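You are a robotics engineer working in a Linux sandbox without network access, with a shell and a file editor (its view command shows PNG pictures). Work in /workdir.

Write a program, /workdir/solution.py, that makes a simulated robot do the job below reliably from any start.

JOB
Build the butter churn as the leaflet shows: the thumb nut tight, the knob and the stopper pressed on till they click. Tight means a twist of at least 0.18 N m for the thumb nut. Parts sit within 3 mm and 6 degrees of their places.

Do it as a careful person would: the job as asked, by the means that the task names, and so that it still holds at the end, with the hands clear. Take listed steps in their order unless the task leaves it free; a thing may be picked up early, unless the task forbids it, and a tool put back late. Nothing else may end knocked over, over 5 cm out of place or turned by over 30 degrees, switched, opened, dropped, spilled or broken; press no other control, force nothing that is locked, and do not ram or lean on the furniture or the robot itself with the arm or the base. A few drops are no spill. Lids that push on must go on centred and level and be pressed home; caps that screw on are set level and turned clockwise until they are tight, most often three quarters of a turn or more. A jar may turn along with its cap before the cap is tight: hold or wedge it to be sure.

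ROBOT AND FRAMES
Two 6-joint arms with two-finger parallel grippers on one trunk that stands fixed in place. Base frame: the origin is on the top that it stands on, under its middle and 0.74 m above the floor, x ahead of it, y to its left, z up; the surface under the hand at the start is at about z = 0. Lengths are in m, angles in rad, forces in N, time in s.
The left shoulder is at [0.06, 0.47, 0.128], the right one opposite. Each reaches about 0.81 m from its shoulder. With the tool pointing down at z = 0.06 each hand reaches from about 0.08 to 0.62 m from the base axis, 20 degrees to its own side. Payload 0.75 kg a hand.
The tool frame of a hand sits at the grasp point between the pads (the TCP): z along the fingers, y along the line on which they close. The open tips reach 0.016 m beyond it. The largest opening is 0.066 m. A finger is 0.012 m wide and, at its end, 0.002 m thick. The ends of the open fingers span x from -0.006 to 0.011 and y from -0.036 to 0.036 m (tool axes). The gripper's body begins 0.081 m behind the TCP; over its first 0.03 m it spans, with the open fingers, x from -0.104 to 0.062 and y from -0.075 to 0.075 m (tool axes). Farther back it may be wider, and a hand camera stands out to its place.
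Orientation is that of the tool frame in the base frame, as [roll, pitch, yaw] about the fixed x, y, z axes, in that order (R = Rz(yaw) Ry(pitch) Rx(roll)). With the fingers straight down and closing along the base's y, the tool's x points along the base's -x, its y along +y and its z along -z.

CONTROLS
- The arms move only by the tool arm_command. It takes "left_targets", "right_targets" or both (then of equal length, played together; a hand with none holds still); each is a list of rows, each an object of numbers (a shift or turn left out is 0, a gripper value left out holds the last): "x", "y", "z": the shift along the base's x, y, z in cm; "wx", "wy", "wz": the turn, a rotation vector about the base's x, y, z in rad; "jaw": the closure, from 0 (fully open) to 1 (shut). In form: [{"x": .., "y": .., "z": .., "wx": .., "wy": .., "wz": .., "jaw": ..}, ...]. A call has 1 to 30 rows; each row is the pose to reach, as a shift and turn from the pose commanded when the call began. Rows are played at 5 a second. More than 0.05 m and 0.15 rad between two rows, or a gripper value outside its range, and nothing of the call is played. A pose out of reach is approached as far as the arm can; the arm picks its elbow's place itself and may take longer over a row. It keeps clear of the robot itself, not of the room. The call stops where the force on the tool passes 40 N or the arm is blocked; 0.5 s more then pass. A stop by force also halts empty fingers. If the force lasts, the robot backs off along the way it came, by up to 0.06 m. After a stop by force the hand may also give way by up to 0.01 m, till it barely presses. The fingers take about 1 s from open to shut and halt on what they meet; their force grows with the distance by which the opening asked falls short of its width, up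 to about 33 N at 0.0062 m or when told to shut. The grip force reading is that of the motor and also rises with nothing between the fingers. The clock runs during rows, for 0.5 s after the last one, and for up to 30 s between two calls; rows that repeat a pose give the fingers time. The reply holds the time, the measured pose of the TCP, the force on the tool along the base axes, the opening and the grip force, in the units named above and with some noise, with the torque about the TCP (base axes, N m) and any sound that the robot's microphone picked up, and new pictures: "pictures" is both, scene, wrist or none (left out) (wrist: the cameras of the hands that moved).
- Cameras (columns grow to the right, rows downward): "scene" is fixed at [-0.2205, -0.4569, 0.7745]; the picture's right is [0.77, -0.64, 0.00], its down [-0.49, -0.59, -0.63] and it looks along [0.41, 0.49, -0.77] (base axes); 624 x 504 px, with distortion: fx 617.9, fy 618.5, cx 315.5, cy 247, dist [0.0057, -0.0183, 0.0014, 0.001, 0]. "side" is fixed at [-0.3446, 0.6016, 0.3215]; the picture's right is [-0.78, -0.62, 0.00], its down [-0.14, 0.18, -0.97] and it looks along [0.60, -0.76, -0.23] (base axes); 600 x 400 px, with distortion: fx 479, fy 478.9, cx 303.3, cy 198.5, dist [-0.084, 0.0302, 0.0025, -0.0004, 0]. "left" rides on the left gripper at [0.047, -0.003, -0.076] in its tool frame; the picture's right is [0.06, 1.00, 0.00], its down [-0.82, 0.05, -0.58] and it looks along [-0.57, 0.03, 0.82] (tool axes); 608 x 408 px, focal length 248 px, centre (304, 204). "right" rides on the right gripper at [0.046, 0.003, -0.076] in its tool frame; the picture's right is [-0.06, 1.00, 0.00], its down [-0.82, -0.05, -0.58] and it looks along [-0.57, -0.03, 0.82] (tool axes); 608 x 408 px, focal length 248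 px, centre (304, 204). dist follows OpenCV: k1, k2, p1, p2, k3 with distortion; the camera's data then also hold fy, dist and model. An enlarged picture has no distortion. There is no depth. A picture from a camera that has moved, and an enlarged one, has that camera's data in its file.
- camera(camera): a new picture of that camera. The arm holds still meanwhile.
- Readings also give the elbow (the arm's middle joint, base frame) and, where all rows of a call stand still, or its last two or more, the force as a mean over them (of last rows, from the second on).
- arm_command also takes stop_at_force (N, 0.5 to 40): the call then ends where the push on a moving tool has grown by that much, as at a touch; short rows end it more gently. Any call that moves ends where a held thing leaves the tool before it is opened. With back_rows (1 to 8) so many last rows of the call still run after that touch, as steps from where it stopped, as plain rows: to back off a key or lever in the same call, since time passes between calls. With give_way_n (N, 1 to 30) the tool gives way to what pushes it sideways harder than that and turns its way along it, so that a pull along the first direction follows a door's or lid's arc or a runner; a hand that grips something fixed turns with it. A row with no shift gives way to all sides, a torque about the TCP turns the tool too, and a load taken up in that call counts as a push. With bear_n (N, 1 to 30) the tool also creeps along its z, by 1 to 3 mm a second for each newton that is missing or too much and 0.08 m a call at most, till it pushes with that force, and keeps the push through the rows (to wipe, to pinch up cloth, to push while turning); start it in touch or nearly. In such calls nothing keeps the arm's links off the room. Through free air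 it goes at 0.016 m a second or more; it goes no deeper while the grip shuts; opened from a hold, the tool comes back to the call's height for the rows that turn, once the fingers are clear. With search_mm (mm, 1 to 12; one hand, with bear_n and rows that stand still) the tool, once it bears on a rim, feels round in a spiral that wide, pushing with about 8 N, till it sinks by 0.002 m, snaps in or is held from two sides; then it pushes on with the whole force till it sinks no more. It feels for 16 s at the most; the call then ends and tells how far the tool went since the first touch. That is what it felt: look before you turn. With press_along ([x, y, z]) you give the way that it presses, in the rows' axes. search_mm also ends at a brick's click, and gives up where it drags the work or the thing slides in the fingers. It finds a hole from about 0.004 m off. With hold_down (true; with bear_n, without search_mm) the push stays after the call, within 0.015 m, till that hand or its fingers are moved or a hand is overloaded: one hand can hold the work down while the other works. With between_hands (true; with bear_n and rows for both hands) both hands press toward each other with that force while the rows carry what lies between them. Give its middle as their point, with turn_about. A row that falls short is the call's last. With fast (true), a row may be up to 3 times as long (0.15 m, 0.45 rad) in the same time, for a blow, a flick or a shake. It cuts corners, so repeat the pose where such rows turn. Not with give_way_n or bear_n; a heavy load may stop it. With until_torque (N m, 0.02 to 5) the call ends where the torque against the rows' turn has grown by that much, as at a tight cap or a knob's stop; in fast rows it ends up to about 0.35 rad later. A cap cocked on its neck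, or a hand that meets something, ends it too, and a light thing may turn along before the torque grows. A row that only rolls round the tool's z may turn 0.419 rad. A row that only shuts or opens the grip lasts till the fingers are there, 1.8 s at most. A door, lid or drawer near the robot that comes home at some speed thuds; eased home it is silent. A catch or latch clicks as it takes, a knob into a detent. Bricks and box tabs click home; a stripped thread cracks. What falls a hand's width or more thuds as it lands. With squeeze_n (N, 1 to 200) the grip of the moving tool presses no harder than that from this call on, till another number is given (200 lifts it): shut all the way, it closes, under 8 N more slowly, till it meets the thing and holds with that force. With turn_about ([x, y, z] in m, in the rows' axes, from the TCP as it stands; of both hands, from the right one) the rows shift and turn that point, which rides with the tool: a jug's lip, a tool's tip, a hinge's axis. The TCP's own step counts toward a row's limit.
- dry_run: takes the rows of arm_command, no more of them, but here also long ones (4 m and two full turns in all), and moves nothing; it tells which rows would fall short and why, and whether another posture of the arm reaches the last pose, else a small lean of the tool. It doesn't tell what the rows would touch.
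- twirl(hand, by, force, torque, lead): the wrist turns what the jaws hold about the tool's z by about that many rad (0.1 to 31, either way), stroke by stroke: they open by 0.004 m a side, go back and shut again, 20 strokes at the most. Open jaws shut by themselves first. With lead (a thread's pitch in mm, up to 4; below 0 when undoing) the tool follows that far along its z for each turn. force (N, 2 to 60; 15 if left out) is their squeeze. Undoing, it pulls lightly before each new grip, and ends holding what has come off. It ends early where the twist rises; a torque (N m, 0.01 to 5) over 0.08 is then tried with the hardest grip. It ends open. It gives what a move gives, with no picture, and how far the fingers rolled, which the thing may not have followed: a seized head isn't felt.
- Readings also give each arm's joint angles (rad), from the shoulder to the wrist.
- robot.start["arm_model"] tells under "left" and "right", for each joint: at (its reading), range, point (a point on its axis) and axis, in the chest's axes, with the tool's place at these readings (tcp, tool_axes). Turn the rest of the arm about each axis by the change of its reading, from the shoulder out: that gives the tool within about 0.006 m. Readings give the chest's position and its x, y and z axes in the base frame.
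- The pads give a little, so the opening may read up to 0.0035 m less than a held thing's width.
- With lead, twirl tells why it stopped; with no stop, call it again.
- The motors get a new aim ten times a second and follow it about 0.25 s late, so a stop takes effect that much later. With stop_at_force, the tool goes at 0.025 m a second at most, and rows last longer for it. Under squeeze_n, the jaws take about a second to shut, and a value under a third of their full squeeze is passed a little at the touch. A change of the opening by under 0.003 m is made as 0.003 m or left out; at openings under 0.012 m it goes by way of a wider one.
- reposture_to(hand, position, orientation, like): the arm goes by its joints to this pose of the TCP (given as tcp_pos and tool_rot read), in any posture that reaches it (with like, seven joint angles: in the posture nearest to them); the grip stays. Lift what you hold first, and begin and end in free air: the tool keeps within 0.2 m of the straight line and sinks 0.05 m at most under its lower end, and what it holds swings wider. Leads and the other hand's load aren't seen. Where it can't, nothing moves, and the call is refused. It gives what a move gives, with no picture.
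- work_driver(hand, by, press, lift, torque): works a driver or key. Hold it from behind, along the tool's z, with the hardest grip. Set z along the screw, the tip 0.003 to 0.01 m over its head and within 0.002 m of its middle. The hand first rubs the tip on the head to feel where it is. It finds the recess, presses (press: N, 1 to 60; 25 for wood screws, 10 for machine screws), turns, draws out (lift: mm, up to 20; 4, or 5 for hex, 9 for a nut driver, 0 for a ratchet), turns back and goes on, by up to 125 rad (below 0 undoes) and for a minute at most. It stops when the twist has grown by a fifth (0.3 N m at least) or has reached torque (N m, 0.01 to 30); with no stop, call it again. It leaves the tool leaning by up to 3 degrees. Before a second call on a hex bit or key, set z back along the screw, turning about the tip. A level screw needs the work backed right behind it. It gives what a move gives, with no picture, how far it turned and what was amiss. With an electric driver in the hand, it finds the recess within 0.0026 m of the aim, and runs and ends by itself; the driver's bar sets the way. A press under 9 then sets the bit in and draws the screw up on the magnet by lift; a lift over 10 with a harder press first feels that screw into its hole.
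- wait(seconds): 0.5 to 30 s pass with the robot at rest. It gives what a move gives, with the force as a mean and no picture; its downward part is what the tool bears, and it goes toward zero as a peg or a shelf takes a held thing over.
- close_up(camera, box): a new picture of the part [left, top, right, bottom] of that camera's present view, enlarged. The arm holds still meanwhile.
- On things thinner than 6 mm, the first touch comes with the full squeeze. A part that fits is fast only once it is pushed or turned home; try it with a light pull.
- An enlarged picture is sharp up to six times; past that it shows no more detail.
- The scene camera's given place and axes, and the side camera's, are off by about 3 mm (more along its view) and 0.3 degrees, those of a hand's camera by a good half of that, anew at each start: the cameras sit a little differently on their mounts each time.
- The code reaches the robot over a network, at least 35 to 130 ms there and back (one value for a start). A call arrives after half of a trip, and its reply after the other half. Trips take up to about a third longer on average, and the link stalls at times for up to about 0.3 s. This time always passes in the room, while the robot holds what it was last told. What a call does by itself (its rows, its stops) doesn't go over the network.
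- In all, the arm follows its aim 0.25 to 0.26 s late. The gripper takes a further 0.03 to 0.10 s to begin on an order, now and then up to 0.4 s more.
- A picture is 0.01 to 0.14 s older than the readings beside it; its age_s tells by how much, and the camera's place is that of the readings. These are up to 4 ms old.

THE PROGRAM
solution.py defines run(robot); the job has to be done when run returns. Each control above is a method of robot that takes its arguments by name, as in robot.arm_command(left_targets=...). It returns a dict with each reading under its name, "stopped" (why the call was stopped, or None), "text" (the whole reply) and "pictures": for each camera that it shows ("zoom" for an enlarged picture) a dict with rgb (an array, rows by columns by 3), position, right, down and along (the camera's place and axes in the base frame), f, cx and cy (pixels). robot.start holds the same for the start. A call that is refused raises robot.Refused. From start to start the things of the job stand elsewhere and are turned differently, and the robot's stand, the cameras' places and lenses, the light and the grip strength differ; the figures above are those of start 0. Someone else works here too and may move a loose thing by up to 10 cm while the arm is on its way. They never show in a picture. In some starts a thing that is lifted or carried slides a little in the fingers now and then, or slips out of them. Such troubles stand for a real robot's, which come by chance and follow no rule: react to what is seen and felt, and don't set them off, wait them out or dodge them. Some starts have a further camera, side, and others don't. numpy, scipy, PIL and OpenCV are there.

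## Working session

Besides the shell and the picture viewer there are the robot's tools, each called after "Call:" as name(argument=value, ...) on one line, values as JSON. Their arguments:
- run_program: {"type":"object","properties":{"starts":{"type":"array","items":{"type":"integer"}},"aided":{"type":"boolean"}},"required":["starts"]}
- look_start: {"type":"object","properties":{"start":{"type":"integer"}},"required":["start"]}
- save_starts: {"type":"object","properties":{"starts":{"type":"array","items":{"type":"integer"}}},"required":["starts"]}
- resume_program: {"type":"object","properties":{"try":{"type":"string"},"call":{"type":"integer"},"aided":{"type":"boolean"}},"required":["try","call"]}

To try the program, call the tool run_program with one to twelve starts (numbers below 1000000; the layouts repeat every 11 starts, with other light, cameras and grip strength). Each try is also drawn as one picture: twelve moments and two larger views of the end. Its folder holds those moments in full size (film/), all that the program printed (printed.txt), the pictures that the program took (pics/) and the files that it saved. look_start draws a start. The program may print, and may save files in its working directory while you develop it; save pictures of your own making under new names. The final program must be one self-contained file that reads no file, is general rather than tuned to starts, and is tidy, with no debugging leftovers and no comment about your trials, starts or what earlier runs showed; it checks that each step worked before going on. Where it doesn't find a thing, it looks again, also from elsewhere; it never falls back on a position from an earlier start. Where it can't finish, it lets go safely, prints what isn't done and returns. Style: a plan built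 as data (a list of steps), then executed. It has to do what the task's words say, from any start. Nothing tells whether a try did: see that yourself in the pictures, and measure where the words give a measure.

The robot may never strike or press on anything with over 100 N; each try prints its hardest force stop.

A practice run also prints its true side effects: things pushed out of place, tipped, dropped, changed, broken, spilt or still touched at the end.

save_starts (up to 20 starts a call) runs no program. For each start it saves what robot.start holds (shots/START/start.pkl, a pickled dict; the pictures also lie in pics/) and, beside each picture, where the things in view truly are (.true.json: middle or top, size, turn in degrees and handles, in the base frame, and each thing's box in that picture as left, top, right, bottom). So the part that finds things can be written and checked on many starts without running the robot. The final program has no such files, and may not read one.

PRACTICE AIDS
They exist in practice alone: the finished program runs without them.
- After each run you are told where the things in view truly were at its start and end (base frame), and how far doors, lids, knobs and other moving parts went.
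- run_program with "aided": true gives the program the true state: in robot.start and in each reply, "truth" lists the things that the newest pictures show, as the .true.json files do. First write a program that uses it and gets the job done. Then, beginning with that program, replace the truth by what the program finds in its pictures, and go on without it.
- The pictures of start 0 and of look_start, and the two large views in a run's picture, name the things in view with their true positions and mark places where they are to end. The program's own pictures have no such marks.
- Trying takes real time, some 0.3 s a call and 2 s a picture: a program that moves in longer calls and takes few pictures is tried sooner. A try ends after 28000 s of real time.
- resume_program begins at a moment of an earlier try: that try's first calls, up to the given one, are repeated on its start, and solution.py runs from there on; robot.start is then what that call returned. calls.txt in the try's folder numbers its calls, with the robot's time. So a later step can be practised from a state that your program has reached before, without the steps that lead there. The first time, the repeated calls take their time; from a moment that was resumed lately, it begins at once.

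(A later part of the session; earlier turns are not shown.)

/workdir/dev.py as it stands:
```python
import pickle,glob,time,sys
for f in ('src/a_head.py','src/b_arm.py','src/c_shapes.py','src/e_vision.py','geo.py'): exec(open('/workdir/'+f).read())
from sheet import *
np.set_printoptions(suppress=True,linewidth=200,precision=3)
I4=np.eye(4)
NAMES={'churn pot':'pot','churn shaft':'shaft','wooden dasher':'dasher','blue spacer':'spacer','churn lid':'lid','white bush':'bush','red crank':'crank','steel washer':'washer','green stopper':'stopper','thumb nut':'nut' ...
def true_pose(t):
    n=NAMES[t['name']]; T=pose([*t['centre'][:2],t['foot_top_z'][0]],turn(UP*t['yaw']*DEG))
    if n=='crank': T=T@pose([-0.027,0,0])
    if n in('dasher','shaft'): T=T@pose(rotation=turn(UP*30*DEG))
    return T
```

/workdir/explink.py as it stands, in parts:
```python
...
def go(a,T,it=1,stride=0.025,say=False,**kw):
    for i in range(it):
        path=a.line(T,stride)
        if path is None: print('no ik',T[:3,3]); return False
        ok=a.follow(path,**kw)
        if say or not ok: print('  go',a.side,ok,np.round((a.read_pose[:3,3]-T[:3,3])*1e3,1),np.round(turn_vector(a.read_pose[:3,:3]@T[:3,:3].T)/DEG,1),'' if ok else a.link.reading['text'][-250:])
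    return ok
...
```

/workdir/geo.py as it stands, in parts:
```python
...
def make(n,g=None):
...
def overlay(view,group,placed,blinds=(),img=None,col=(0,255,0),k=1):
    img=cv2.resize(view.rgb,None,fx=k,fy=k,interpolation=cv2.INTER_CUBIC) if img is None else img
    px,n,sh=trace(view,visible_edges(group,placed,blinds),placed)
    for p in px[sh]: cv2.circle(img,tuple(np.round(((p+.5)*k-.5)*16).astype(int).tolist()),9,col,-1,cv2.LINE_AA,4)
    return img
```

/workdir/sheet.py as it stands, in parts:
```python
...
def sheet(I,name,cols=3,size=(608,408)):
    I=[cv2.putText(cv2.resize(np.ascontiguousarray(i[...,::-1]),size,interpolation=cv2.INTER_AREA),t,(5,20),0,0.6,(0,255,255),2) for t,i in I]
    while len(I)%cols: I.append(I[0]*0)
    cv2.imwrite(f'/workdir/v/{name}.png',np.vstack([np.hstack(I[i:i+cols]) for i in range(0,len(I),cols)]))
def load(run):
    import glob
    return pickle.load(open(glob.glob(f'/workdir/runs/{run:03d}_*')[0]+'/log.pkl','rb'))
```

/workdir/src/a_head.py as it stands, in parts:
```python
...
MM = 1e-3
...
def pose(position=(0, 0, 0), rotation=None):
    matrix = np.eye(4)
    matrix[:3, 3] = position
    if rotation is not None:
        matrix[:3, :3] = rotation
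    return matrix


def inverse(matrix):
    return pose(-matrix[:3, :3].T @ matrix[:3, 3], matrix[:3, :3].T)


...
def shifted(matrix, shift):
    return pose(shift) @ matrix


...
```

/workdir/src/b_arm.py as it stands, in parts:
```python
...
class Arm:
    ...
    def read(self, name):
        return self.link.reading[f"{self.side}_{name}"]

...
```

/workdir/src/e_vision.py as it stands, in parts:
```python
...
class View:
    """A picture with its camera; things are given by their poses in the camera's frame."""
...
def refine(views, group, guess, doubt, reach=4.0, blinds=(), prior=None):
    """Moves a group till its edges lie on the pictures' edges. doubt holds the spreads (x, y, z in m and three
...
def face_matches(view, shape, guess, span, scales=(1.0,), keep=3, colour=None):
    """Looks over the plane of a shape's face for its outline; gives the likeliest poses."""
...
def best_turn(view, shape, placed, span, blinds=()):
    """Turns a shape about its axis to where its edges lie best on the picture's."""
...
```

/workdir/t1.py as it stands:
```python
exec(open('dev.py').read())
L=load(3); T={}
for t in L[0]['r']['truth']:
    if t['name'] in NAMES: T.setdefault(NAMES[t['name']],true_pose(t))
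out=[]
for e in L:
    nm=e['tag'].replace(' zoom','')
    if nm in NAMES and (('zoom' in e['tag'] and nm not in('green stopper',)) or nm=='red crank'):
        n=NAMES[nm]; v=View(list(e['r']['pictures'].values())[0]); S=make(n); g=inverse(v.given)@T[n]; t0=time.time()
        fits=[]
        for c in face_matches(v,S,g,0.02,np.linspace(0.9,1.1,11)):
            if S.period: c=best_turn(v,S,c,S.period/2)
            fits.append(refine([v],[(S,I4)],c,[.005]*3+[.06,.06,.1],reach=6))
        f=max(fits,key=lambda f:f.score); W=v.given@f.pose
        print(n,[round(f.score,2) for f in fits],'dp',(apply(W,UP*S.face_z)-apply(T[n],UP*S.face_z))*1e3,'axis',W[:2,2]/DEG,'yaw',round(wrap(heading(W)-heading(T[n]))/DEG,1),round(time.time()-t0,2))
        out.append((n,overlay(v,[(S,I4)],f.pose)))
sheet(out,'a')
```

```bash
cd /workdir; python3 -c "
import pickle
s=pickle.load(open('shots/0/start.pkl','rb'))
print(s.keys())
import json
for t in json.load(open('shots/0/pics/000_scene.true.json')) if True else []: print(t)
" 2>&1 | head -40; ls shots/0 shots/0/pics; python3 t1.py
```

```text
dict_keys(['stopped', 'text', 'clock', 'left_tcp_pos', 'left_tool_rot', 'left_contact_force', 'left_wrist_torque', 'left_grip_width', 'left_grip_force', 'left_joint angles', 'left_elbow', 'right_tcp_pos', 'right_tool_rot', 'right_contact_force', 'right_wrist_torque', 'right_grip_width', 'right_grip_force', 'right_joint angles', 'right_elbow', 'chest position', 'chest axes', 'pictures', 'arm_model'])
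time_s
things
shots/0:
pics
start.pkl

shots/0/pics:
000_left.json
000_left.png
000_left.true.json
000_right.json
000_right.png
000_right.true.json
000_scene.json
000_scene.png
000_scene.true.json
000_side.json
000_side.png
000_side.true.json
shaft [0.47, 0.19, 0.25] dp [-4.686  3.427  0.078] axis [ 0.31  -1.247] yaw -2.3 0.33
spacer [0.7, 0.17, 0.2] dp [-3.84   1.637  1.806] axis [ 0.813 -0.949] yaw -0.1 0.06
bush [0.68, 0.18, 0.15] dp [-4.704  2.158  1.695] axis [ 0.401 -0.878] yaw -1.1 0.05
washer [0.71, 0.32, 0.35] dp [-4.647  2.383  1.338] axis [ 1.486 -0.809] yaw -0.1 0.06
nut [0.79, 0.26, 0.15] dp [-5.204  1.524  1.236] axis [ 1.678 -0.431] yaw 2.8 0.04
knob [0.64, 0.34, 0.27] dp [-7.929  1.538  8.978] axis [-0.534 -0.282] yaw -0.4 0.04
crank [0.54, 0.55, 0.55] dp [-7.346 -0.618 11.515] axis [-3.966 -4.988] yaw -0.5 1.66
pot [0.39, 0.29, 0.23] dp [-3.418  1.808  0.056] axis [1.727 0.298] yaw -0.1 0.07
dasher [0.22, 0.33, 0.2] dp [0.669 9.528 8.372] axis [-1.735 -4.167] yaw 2.2 0.65
lid [0.48, 0.2, 0.15] dp [6.491 9.294 3.45 ] axis [-1.604 -2.835] yaw 2.2 1.63
```

View /workdir/start0/pics/000_scene.png

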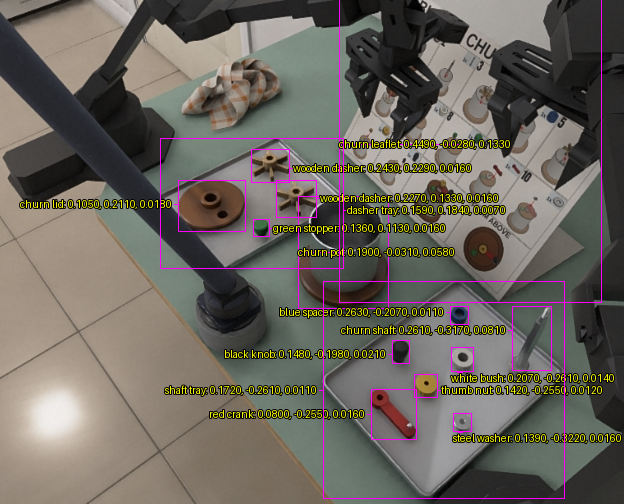

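```bash
cd /workdir; python3 -c "
import json
for t in json.load(open('shots/0/pics/000_scene.true.json'))['things']: print(t)
" 2>&1 | head -40; ls runs/002_start2 runs/003_start2 runs/003_start2/pics | head -120
```

```text
{'name': 'churn pot', 'centre': [0.19, -0.031, 0.058], 'size': [0.14, 0.14, 0.116], 'yaw': -92.0, 'tilt': 0, 'foot_top_z': [0.0, 0.116], 'box': [298, 196, 388, 308]}
{'name': 'churn shaft', 'centre': [0.261, -0.317, 0.081], 'size': [0.02, 0.02, 0.154], 'yaw': -91.0, 'tilt': 0, 'foot_top_z': [0.004, 0.158], 'box': [512, 306, 551, 370]}
{'name': 'wooden dasher', 'centre': [0.243, 0.229, 0.016], 'size': [0.066, 0.074, 0.024], 'yaw': -92.0, 'tilt': 0, 'foot_top_z': [0.004, 0.028], 'box': [251, 149, 289, 182]}
{'name': 'blue spacer', 'centre': [0.263, -0.207, 0.011], 'size': [0.024, 0.024, 0.014], 'yaw': -91.0, 'tilt': 0, 'foot_top_z': [0.004, 0.018], 'box': [450, 306, 468, 324]}
{'name': 'wooden dasher', 'centre': [0.227, 0.133, 0.016], 'size': [0.066, 0.074, 0.024], 'yaw': -92.0, 'tilt': 0, 'foot_top_z': [0.004, 0.028], 'box': [276, 180, 316, 217]}
{'name': 'churn lid', 'centre': [0.105, 0.211, 0.018], 'size': [0.112, 0.112, 0.028], 'yaw': -92.0, 'tilt': 0, 'foot_top_z': [0.004, 0.032], 'box': [178, 180, 245, 231]}
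{'name': 'white bush', 'centre': [0.207, -0.261, 0.014], 'size': [0.03, 0.03, 0.02], 'yaw': -91.0, 'tilt': 0, 'foot_top_z': [0.004, 0.024], 'box': [451, 347, 473, 371]}
{'name': 'red crank', 'centre': [0.08, -0.255, 0.016], 'size': [0.076, 0.022, 0.024], 'yaw': -91.0, 'tilt': 0, 'foot_top_z': [0.004, 0.028], 'box': [371, 389, 416, 439]}
{'name': 'steel washer', 'centre': [0.139, -0.322, 0.016], 'size': [0.022, 0.022, 0.003], 'yaw': -91.0, 'tilt': 0, 'foot_top_z': [0.014, 0.017], 'box': [453, 413, 471, 431]}
{'name': 'green stopper', 'centre': [0.136, 0.113, 0.016], 'size': [0.024, 0.024, 0.024], 'yaw': -92.0, 'tilt': 0, 'foot_top_z': [0.004, 0.028], 'box': [253, 219, 269, 236]}
{'name': 'thumb nut', 'centre': [0.142, -0.255, 0.012], 'size': [0.03, 0.03, 0.015], 'yaw': -91.0, 'tilt': 0, 'foot_top_z': [0.004, 0.019], 'box': [414, 374, 437, 397]}
{'name': 'black knob', 'centre': [0.148, -0.198, 0.021], 'size': [0.023, 0.023, 0.034], 'yaw': -91.0, 'tilt': 0, 'foot_top_z': [0.004, 0.038], 'box': [392, 340, 409, 363]}
{'name': 'churn leaflet', 'centre': [0.449, -0.028, 0.133], 'size': [0.42, 0.193, 0.265], 'yaw': -96.0, 'tilt': 0, 'foot_top_z': [0.0, 0.265], 'box': [339, -8, 601, 302]}
{'name': 'dasher tray', 'centre': [0.159, 0.184, 0.007], 'size': [0.205, 0.275, 0.014], 'yaw': -92.0, 'tilt': 0, 'foot_top_z': [0.0, 0.014], 'box': [160, 138, 343, 268]}
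{'name': 'shaft tray', 'centre': [0.172, -0.261, 0.011], 'size': [0.205, 0.275, 0.022], 'yaw': -91.0, 'tilt': 0, 'foot_top_z': [0.0, 0.022], 'box': [323, 281, 564, 498]}
runs/002_start2:
calls.txt
film
film.png
lf_0.png
lf_1.png
lf_10.png
lf_11.png
lf_2.png
lf_3.png
lf_4.png
lf_5.png
lf_6.png
lf_7.png
lf_8.png
lf_9.png
p_black_knob_scene_22.png
p_black_knob_side_23.png
p_blue_spacer_scene_6.png
p_blue_spacer_side_7.png
p_churn_lid_scene_10.png
p_churn_lid_side_11.png
p_churn_pot_scene_0.png
p_churn_pot_side_1.png
p_churn_shaft_scene_2.png
p_churn_shaft_side_3.png
p_green_stopper_scene_18.png
p_green_stopper_side_19.png
p_red_crank_scene_14.png
p_red_crank_side_15.png
p_steel_washer_scene_16.png
p_steel_washer_side_17.png
p_thumb_nut_scene_20.png
p_thumb_nut_side_21.png
p_white_bush_scene_12.png
p_white_bush_side_13.png
p_wooden_dasher_scene_4.png
p_wooden_dasher_scene_8.png
p_wooden_dasher_side_5.png
p_wooden_dasher_side_9.png
pics
printed.txt
solution.py

runs/003_start2:
calls.txt
film
film.png
log.pkl
pics
printed.txt
solution.py

runs/003_start2/pics:
000_left.json
000_left.png
000_right.json
000_right.png
000_scene.json
000_scene.png
000_side.json
000_side.png
007_right.json
007_right.png
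008_zoom.json
008_zoom.png
015_right.json
015_right.png
016_zoom.json
016_zoom.png
022_right.json
022_right.png
023_zoom.json
023_zoom.png
030_right.json
030_right.png
031_zoom.json
031_zoom.png
038_right.json
038_right.png
039_zoom.json
039_zoom.png
046_right.json
046_right.png
047_zoom.json
047_zoom.png
054_right.json
054_right.png
061_right.json
061_right.png
062_zoom.json
062_zoom.png
063_zoom.json
063_zoom.png
127_left.json
127_left.png
128_zoom.json
128_zoom.png
135_left.json
135_left.png
136_zoom.json
136_zoom.png
142_left.json
142_left.png
143_zoom.json
143_zoom.png
```

View /workdir/v/a.png

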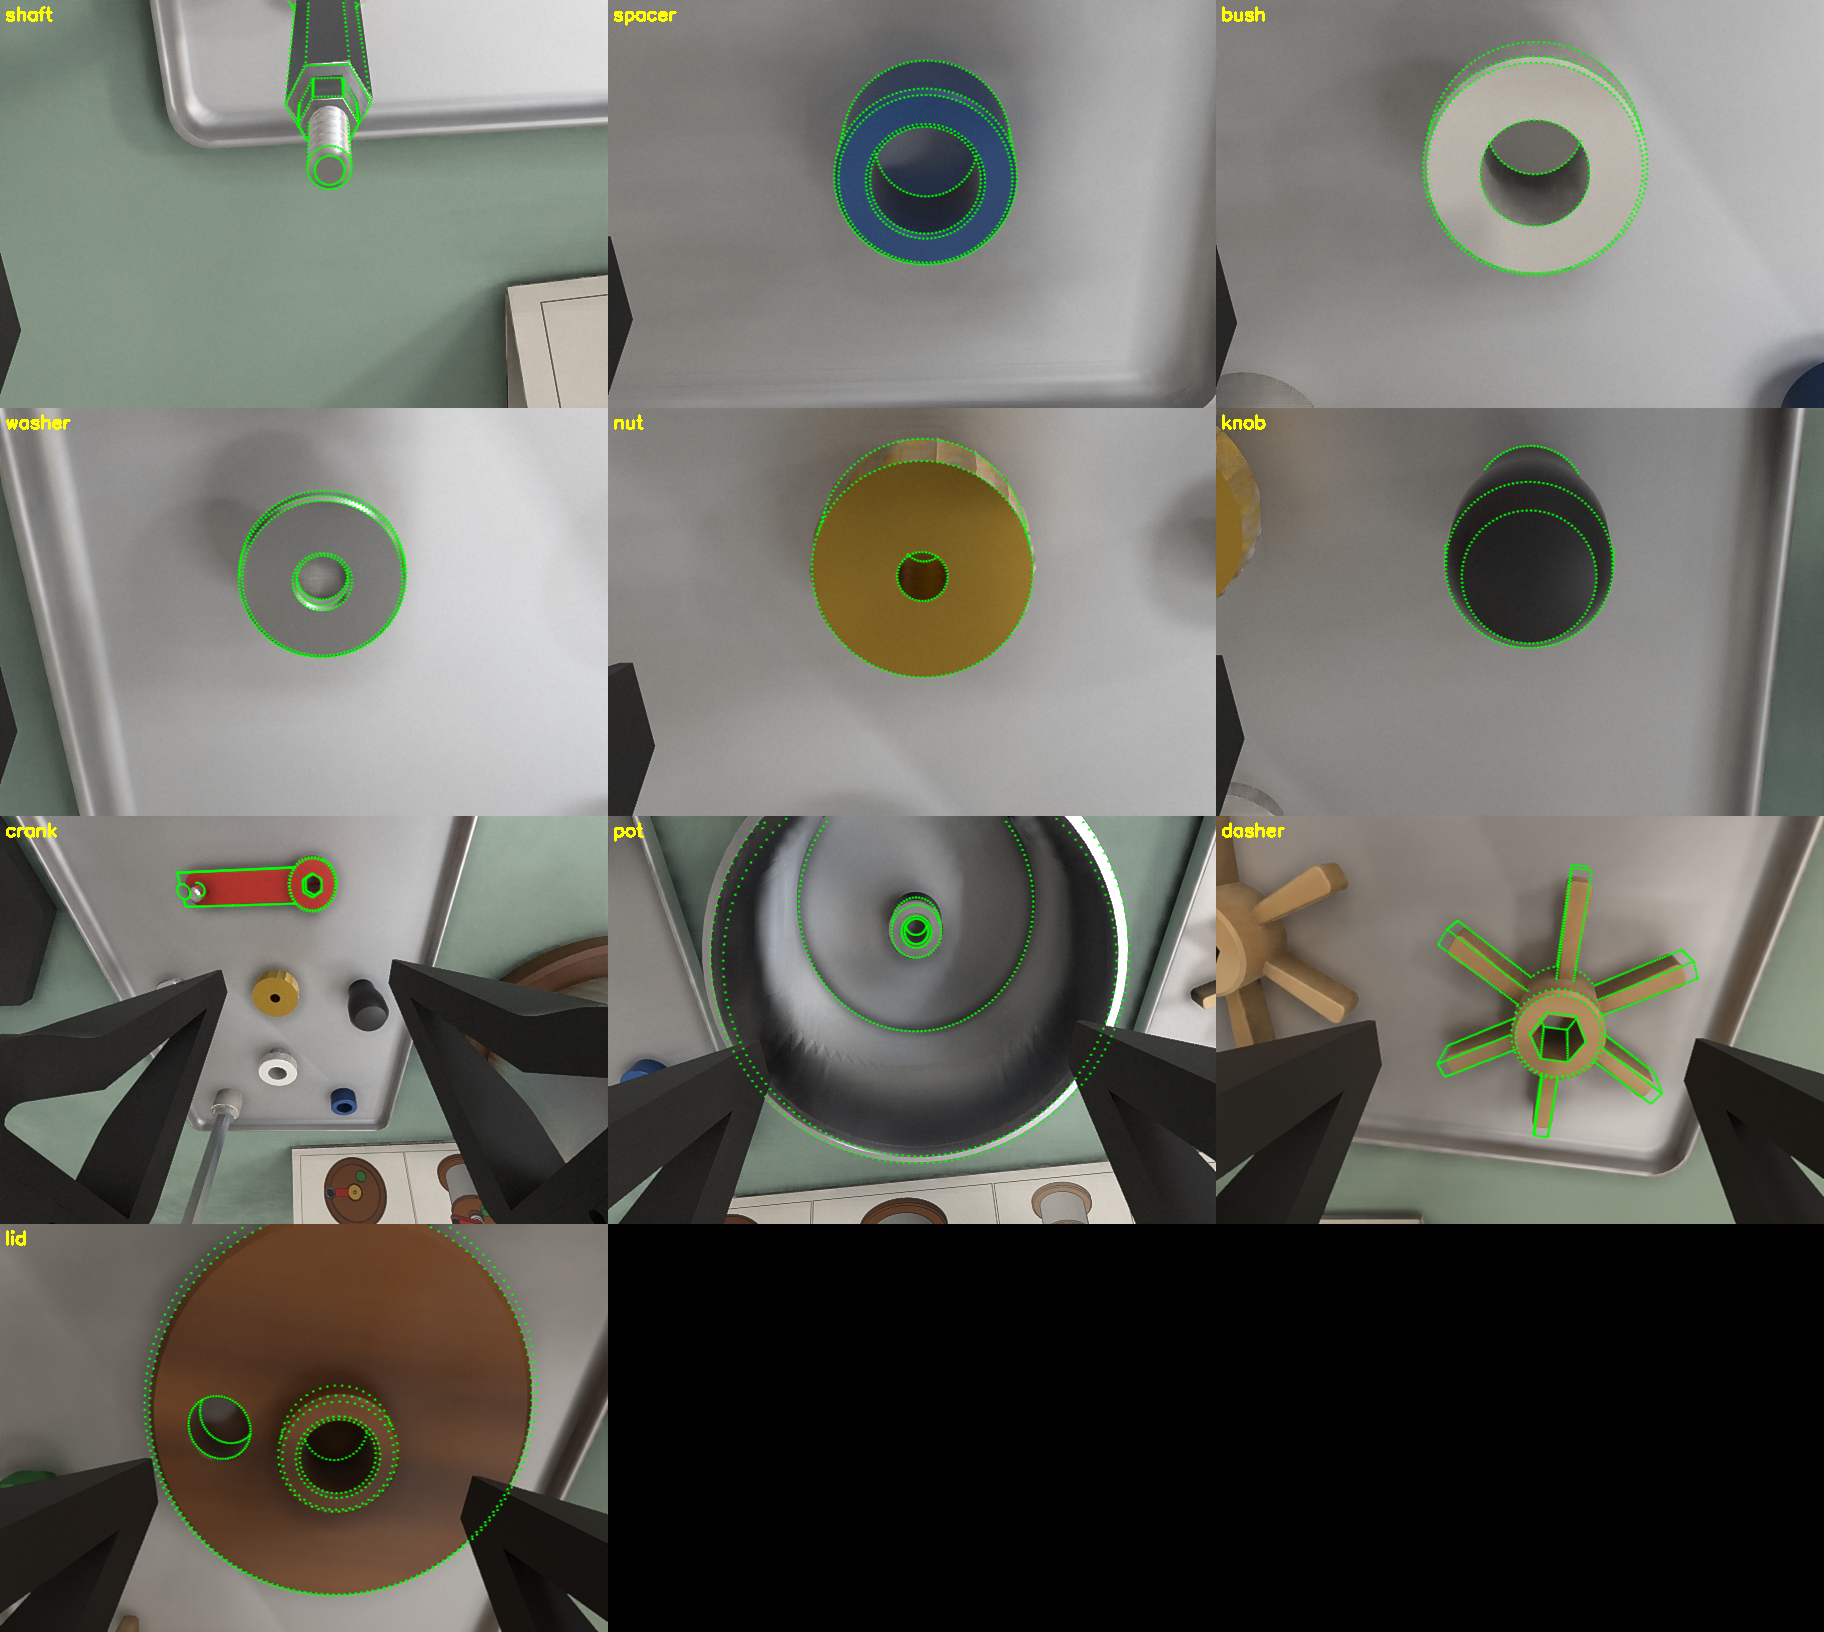

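```bash
cd /workdir; cat > t2.py <<'E'
exec(open('dev.py').read())
L=load(7)
print([(i,e['tag'],list(e['r'].get('pictures',{}).keys())) for i,e in enumerate(L) if e['r'].get('pictures')])
sheet([(f"{i} {L[i]['tag']}",L[i]['r']['pictures']['zoom']['rgb']) for i in (19,60,102,123,165,191,212,233)],'a')
sheet([(f"{i} {L[i]['tag']}",L[i]['r']['pictures']['zoom']['rgb']) for i in (16,57,99,120,162,188,209,230)],'b')
print(L[19]['r']['pictures']['zoom']['rgb'].shape)
E
python3 t2.py
```

```text
[(0, 'start', ['scene', 'right', 'left', 'side']), (8, 'churn shaft hover', ['right']), (11, 'churn shaft open', ['right']), (15, 'churn shaft held', ['right']), (16, 'churn shaft held', ['zoom']), (18, 'churn shaft shown', ['left']), (19, 'churn shaft shown', ['zoom']), (49, 'white bush hover', ['right']), (52, 'white bush open', ['right']), (56, 'white bush held', ['right']), (57, 'white bush held', ['zoom']), (59, 'white bush shown', ['left']), (60, 'white bush shown', ['zoom']), (70, 'steel washer hover', ['right']), (73, 'steel washer open', ['right']), (77, 'steel washer held', ['right']), (78, 'steel washer held', ['zoom']), (80, 'steel washer shown', ['left']), (81, 'steel washer shown', ['zoom']), (91, 'thumb nut hover', ['right']), (94, 'thumb nut open', ['right']), (98, 'thumb nut held', ['right']), (99, 'thumb nut held', ['zoom']), (101, 'thumb nut shown', ['left']), (102, 'thumb nut shown', ['zoom']), (112, 'black knob hover', ['right']), (115, 'black knob open', ['right']), (119, 'black knob held', ['right']), (120, 'black knob held', ['zoom']), (122, 'black knob shown', ['left']), (123, 'black knob shown', ['zoom']), (133, 'red crank hover', ['right']), (136, 'red crank open', ['right']), (140, 'red crank held', ['right']), (141, 'red crank held', ['zoom']), (143, 'red crank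 shown', ['left']), (144, 'red crank shown', ['zoom']), (154, 'blue spacer hover', ['right']), (157, 'blue spacer open', ['right']), (161, 'blue spacer held', ['right']), (162, 'blue spacer held', ['zoom']), (164, 'blue spacer shown', ['left']), (165, 'blue spacer shown', ['zoom']), (180, 'wooden dasher hover', ['left']), (183, 'wooden dasher open', ['left']), (187, 'wooden dasher held', ['left']), (188, 'wooden dasher held', ['zoom']), (190, 'wooden dasher shown', ['right']), (191, 'wooden dasher shown', ['zoom']), (201, 'churn lid hover', ['left']), (204, 'churn lid open', ['left']), (208, 'churn lid held', ['left']), (209, 'churn lid held', ['zoom']), (211, 'churn lid shown', ['right']), (212, 'churn lid shown', ['zoom']), (222, 'green stopper hover', ['left']), (225, 'green stopper open', ['left']), (229, 'green stopper held', ['left']), (230, 'green stopper held', ['zoom']), (232, 'green stopper shown', ['right']), (233, 'green stopper shown', ['zoom'])]
(408, 608, 3)
```

View /workdir/v/a.png

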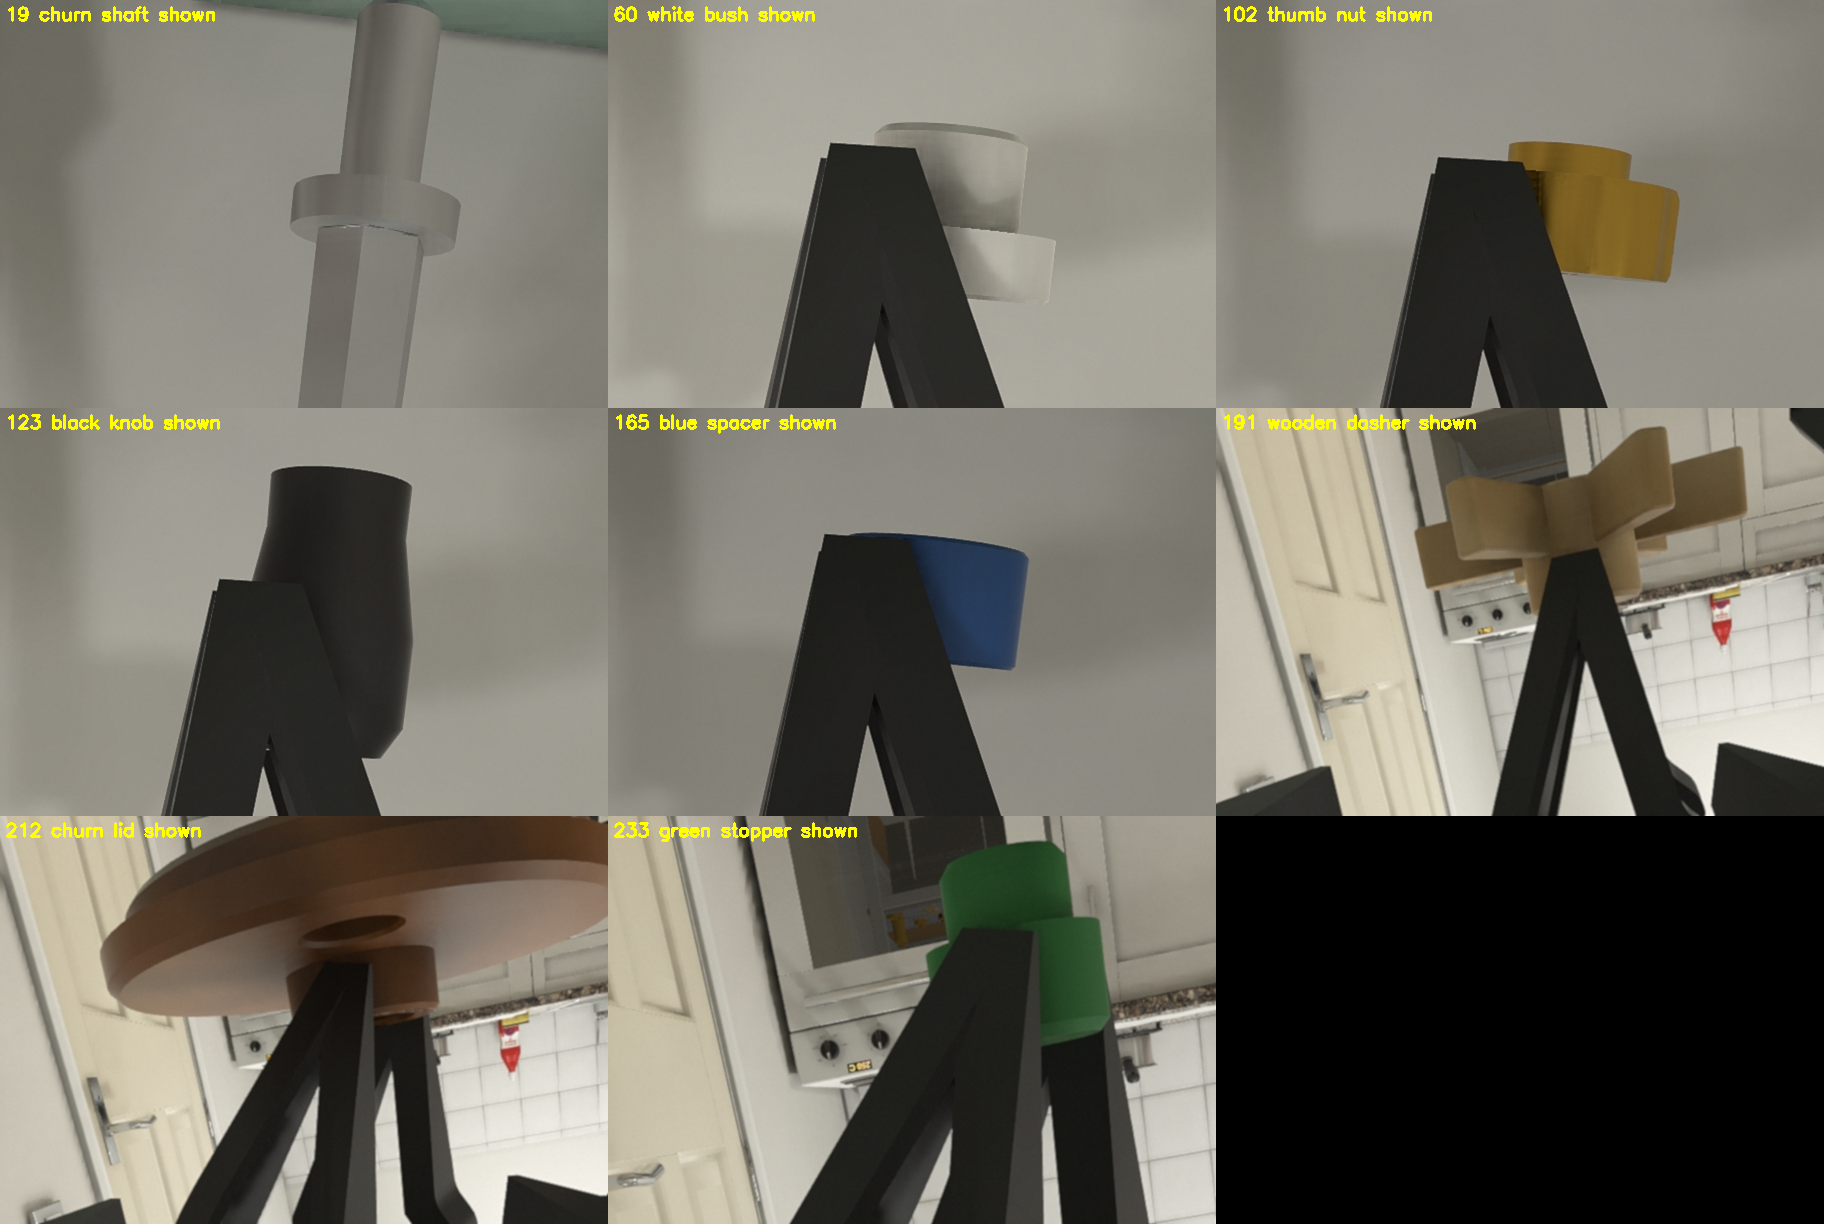

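View /workdir/v/b.png

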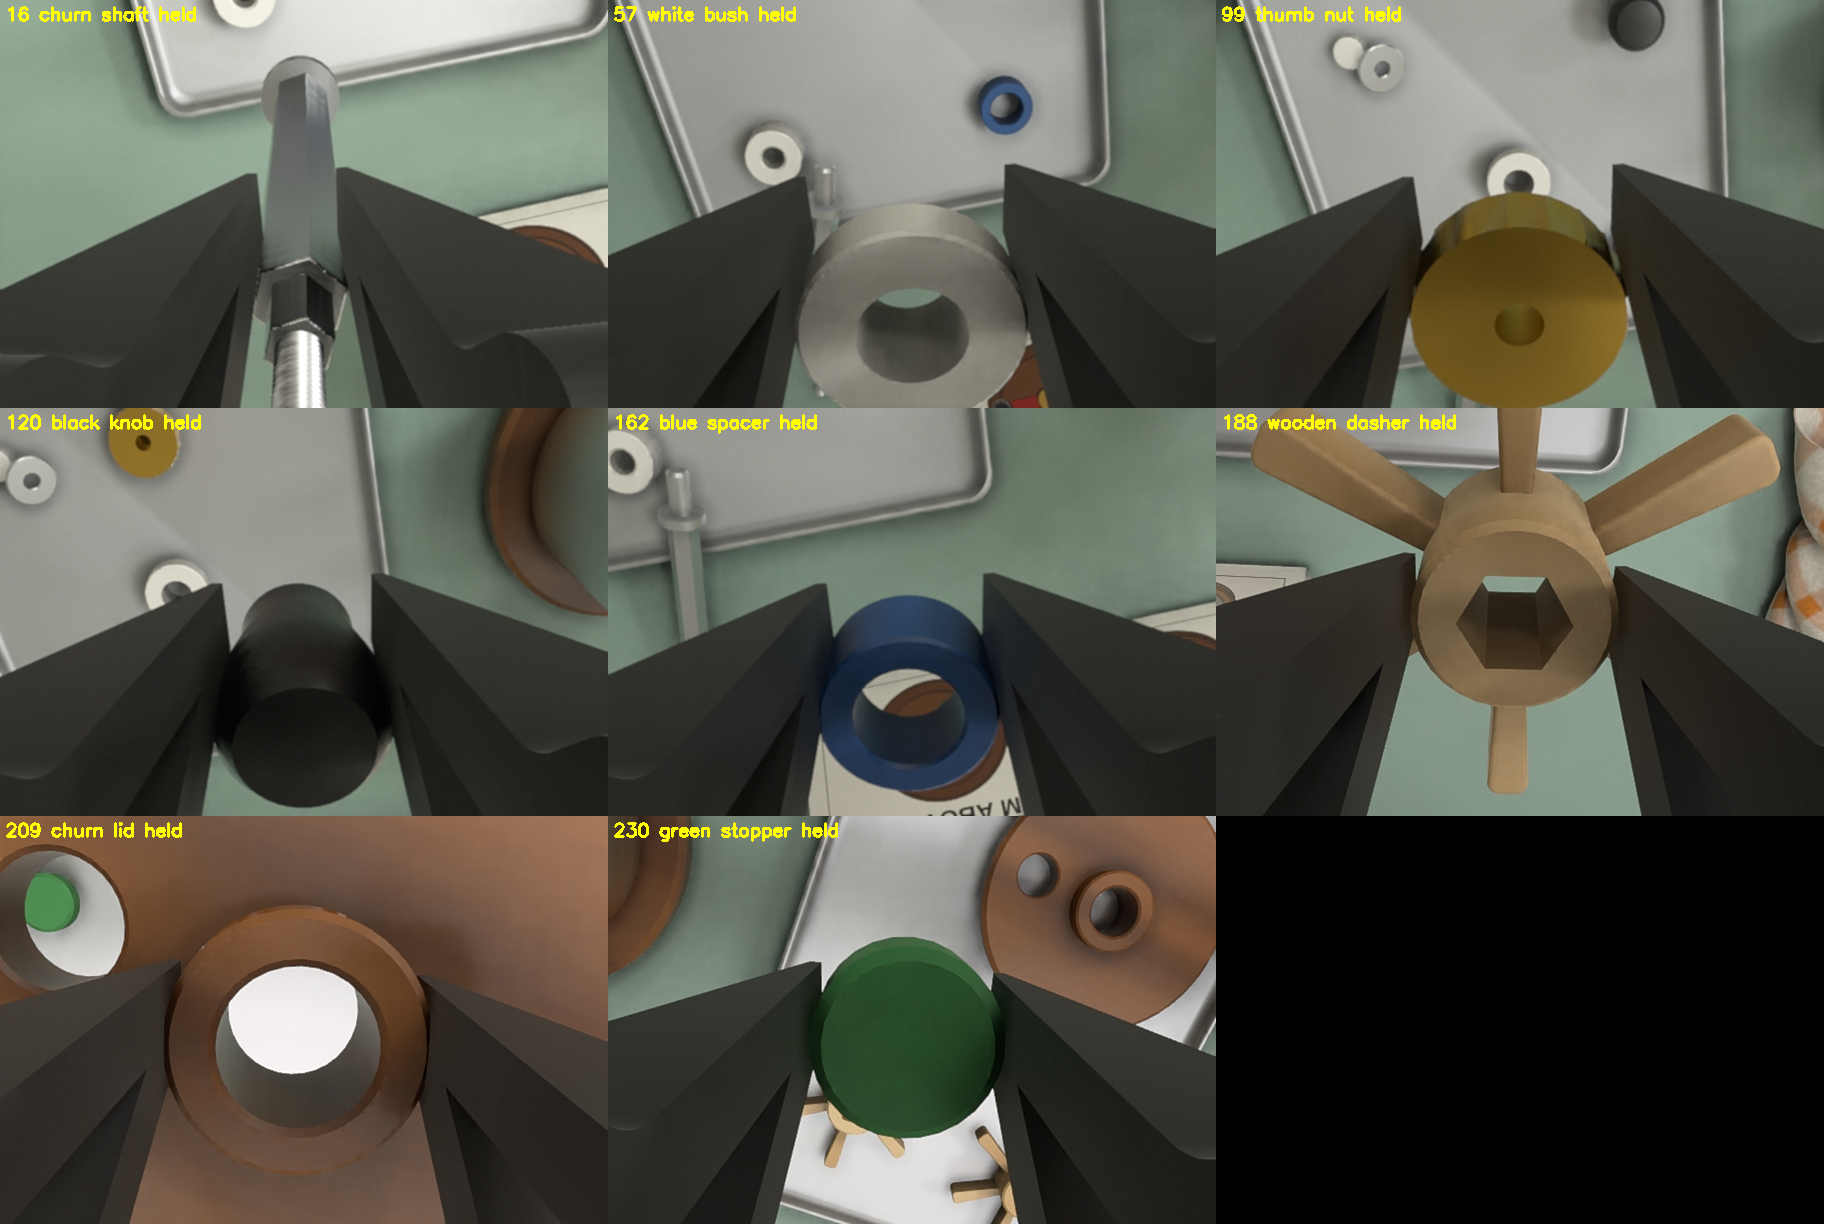

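```bash
cd /workdir
cat > cal1.py <<'E'
exec(open('dev.py').read())
import itertools
L3,L7=load(3),load(7)
def truths(r):
    T={}
    for t in r['truth']:
        if t['name'] in NAMES: T.setdefault(NAMES[t['name']],[]).append(true_pose(t))
    return T
obs={}
def add(n,pic,W,side=False,span=0.02):
    v=View(pic); S=make(n); g=inverse(v.given)@W; fits=[]
    if side:
        for d in itertools.product(np.arange(-15,16,5),np.arange(-15,16,5),(-10,0,10)):
            fits.append(refine([v],[(S,I4)],shifted(g,np.array(d)*MM),[.008]*3+[.08,.08,.1],reach=20))
    else:
        for c in face_matches(v,S,g,span,np.linspace(0.85,1.15,16)):
            if S.period: c=best_turn(v,S,c,min(S.period/2,0.5))
            fits.append(refine([v],[(S,I4)],c,[.005]*3+[.06,.06,.1],reach=6))
    f=max(fits,key=lambda f:f.score); print(n,side,round(f.score,2),flush=True)
    obs.setdefault(n,[]).append([pic,f.pose,f.score])
T3=truths(L3[0]['r'])
for e in L3:
    nm=e['tag'].replace(' zoom','')
    if nm in NAMES and (('zoom' in e['tag'] and nm not in('green stopper',)) or nm in('red crank','churn pot')):
        add(NAMES[nm],list(e['r']['pictures'].values())[0],T3[NAMES[nm]][0])
T7=truths(L7[0]['r'])
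def rp(e,s):
    r=e['reading']; return pose(r[s+'_tcp_pos'],Rotation.from_euler('xyz',r[s+'_tool_rot']).as_matrix())
for i,j in zip((11,52,94,115,157,183,204,225),(19,60,102,123,165,191,212,233)):
    n=NAMES[L7[i]['tag'][:-5]]; s=list(L7[i]['r']['pictures'])[0]
    W=min(T7[n],key=lambda W:np.linalg.norm(W[:2,3]-rp(L7[i],s)[:2,3]))
    inh=inverse(rp(L7[i],s))@W
    add(n,L7[i-3]['r']['pictures'][s],W)
    add(n,L7[i]['r']['pictures'][s],W)
    add(n,L7[i+5]['r']['pictures']['zoom'],rp(L7[i+5],s)@inh)
    add(n,L7[j]['r']['pictures']['zoom'],rp(L7[j],s)@inh,True)
add('crank',L7[133]['r']['pictures']['right'],T7['crank'][0])
add('crank',L7[136]['r']['pictures']['right'],T7['crank'][0])
pickle.dump(obs,open('v/obs.pkl','wb'))
E
time python3 cal1.py | paste -sd' '
cat > cal2.py <<'E'
exec(open('dev.py').read())
obs=pickle.load(open('v/obs.pkl','rb'))
out=[]
for n in sys.argv[1:]:
    S=make(n)
    for pic,P,sc in obs[n]:
        v=View(pic); f=refine([v],[(S,I4)],P,[.005]*3+[.06,.06,.1],reach=4)
        out.append((f'{n} {f.score:.2f}',overlay(v,[(S,I4)],f.pose)))
sheet(out,'a')
E
python3 cal2.py dasher lid crank
```

```text
shaft False 0.45 spacer False 0.7 bush False 0.68 washer False 0.72 nut False 0.79 knob False 0.64 crank False 0.55 pot False 0.54 pot False 0.4 dasher False 0.33 lid False 0.36 shaft False 0.25 shaft False 0.3 shaft False 0.2 shaft True 0.33 bush False 0.61 bush False 0.64 bush False 0.58 bush True 0.39 nut False 0.77 nut False 0.73 nut False 0.72 nut True 0.44 knob False 0.4 knob False 0.56 knob False 0.4 knob True 0.3 spacer False 0.69 spacer False 0.61 spacer False 0.55 spacer True 0.37 dasher False 0.45 dasher False 0.38 dasher False 0.19 dasher True 0.35 lid False 0.51 lid False 0.47 lid False 0.23 lid True 0.19 stopper False 0.69 stopper False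 0.75 stopper False 0.4 stopper True 0.31 crank False 0.36 crank False 0.34
real	0m31.279s
user	0m49.695s
sys	0m0.315s
```

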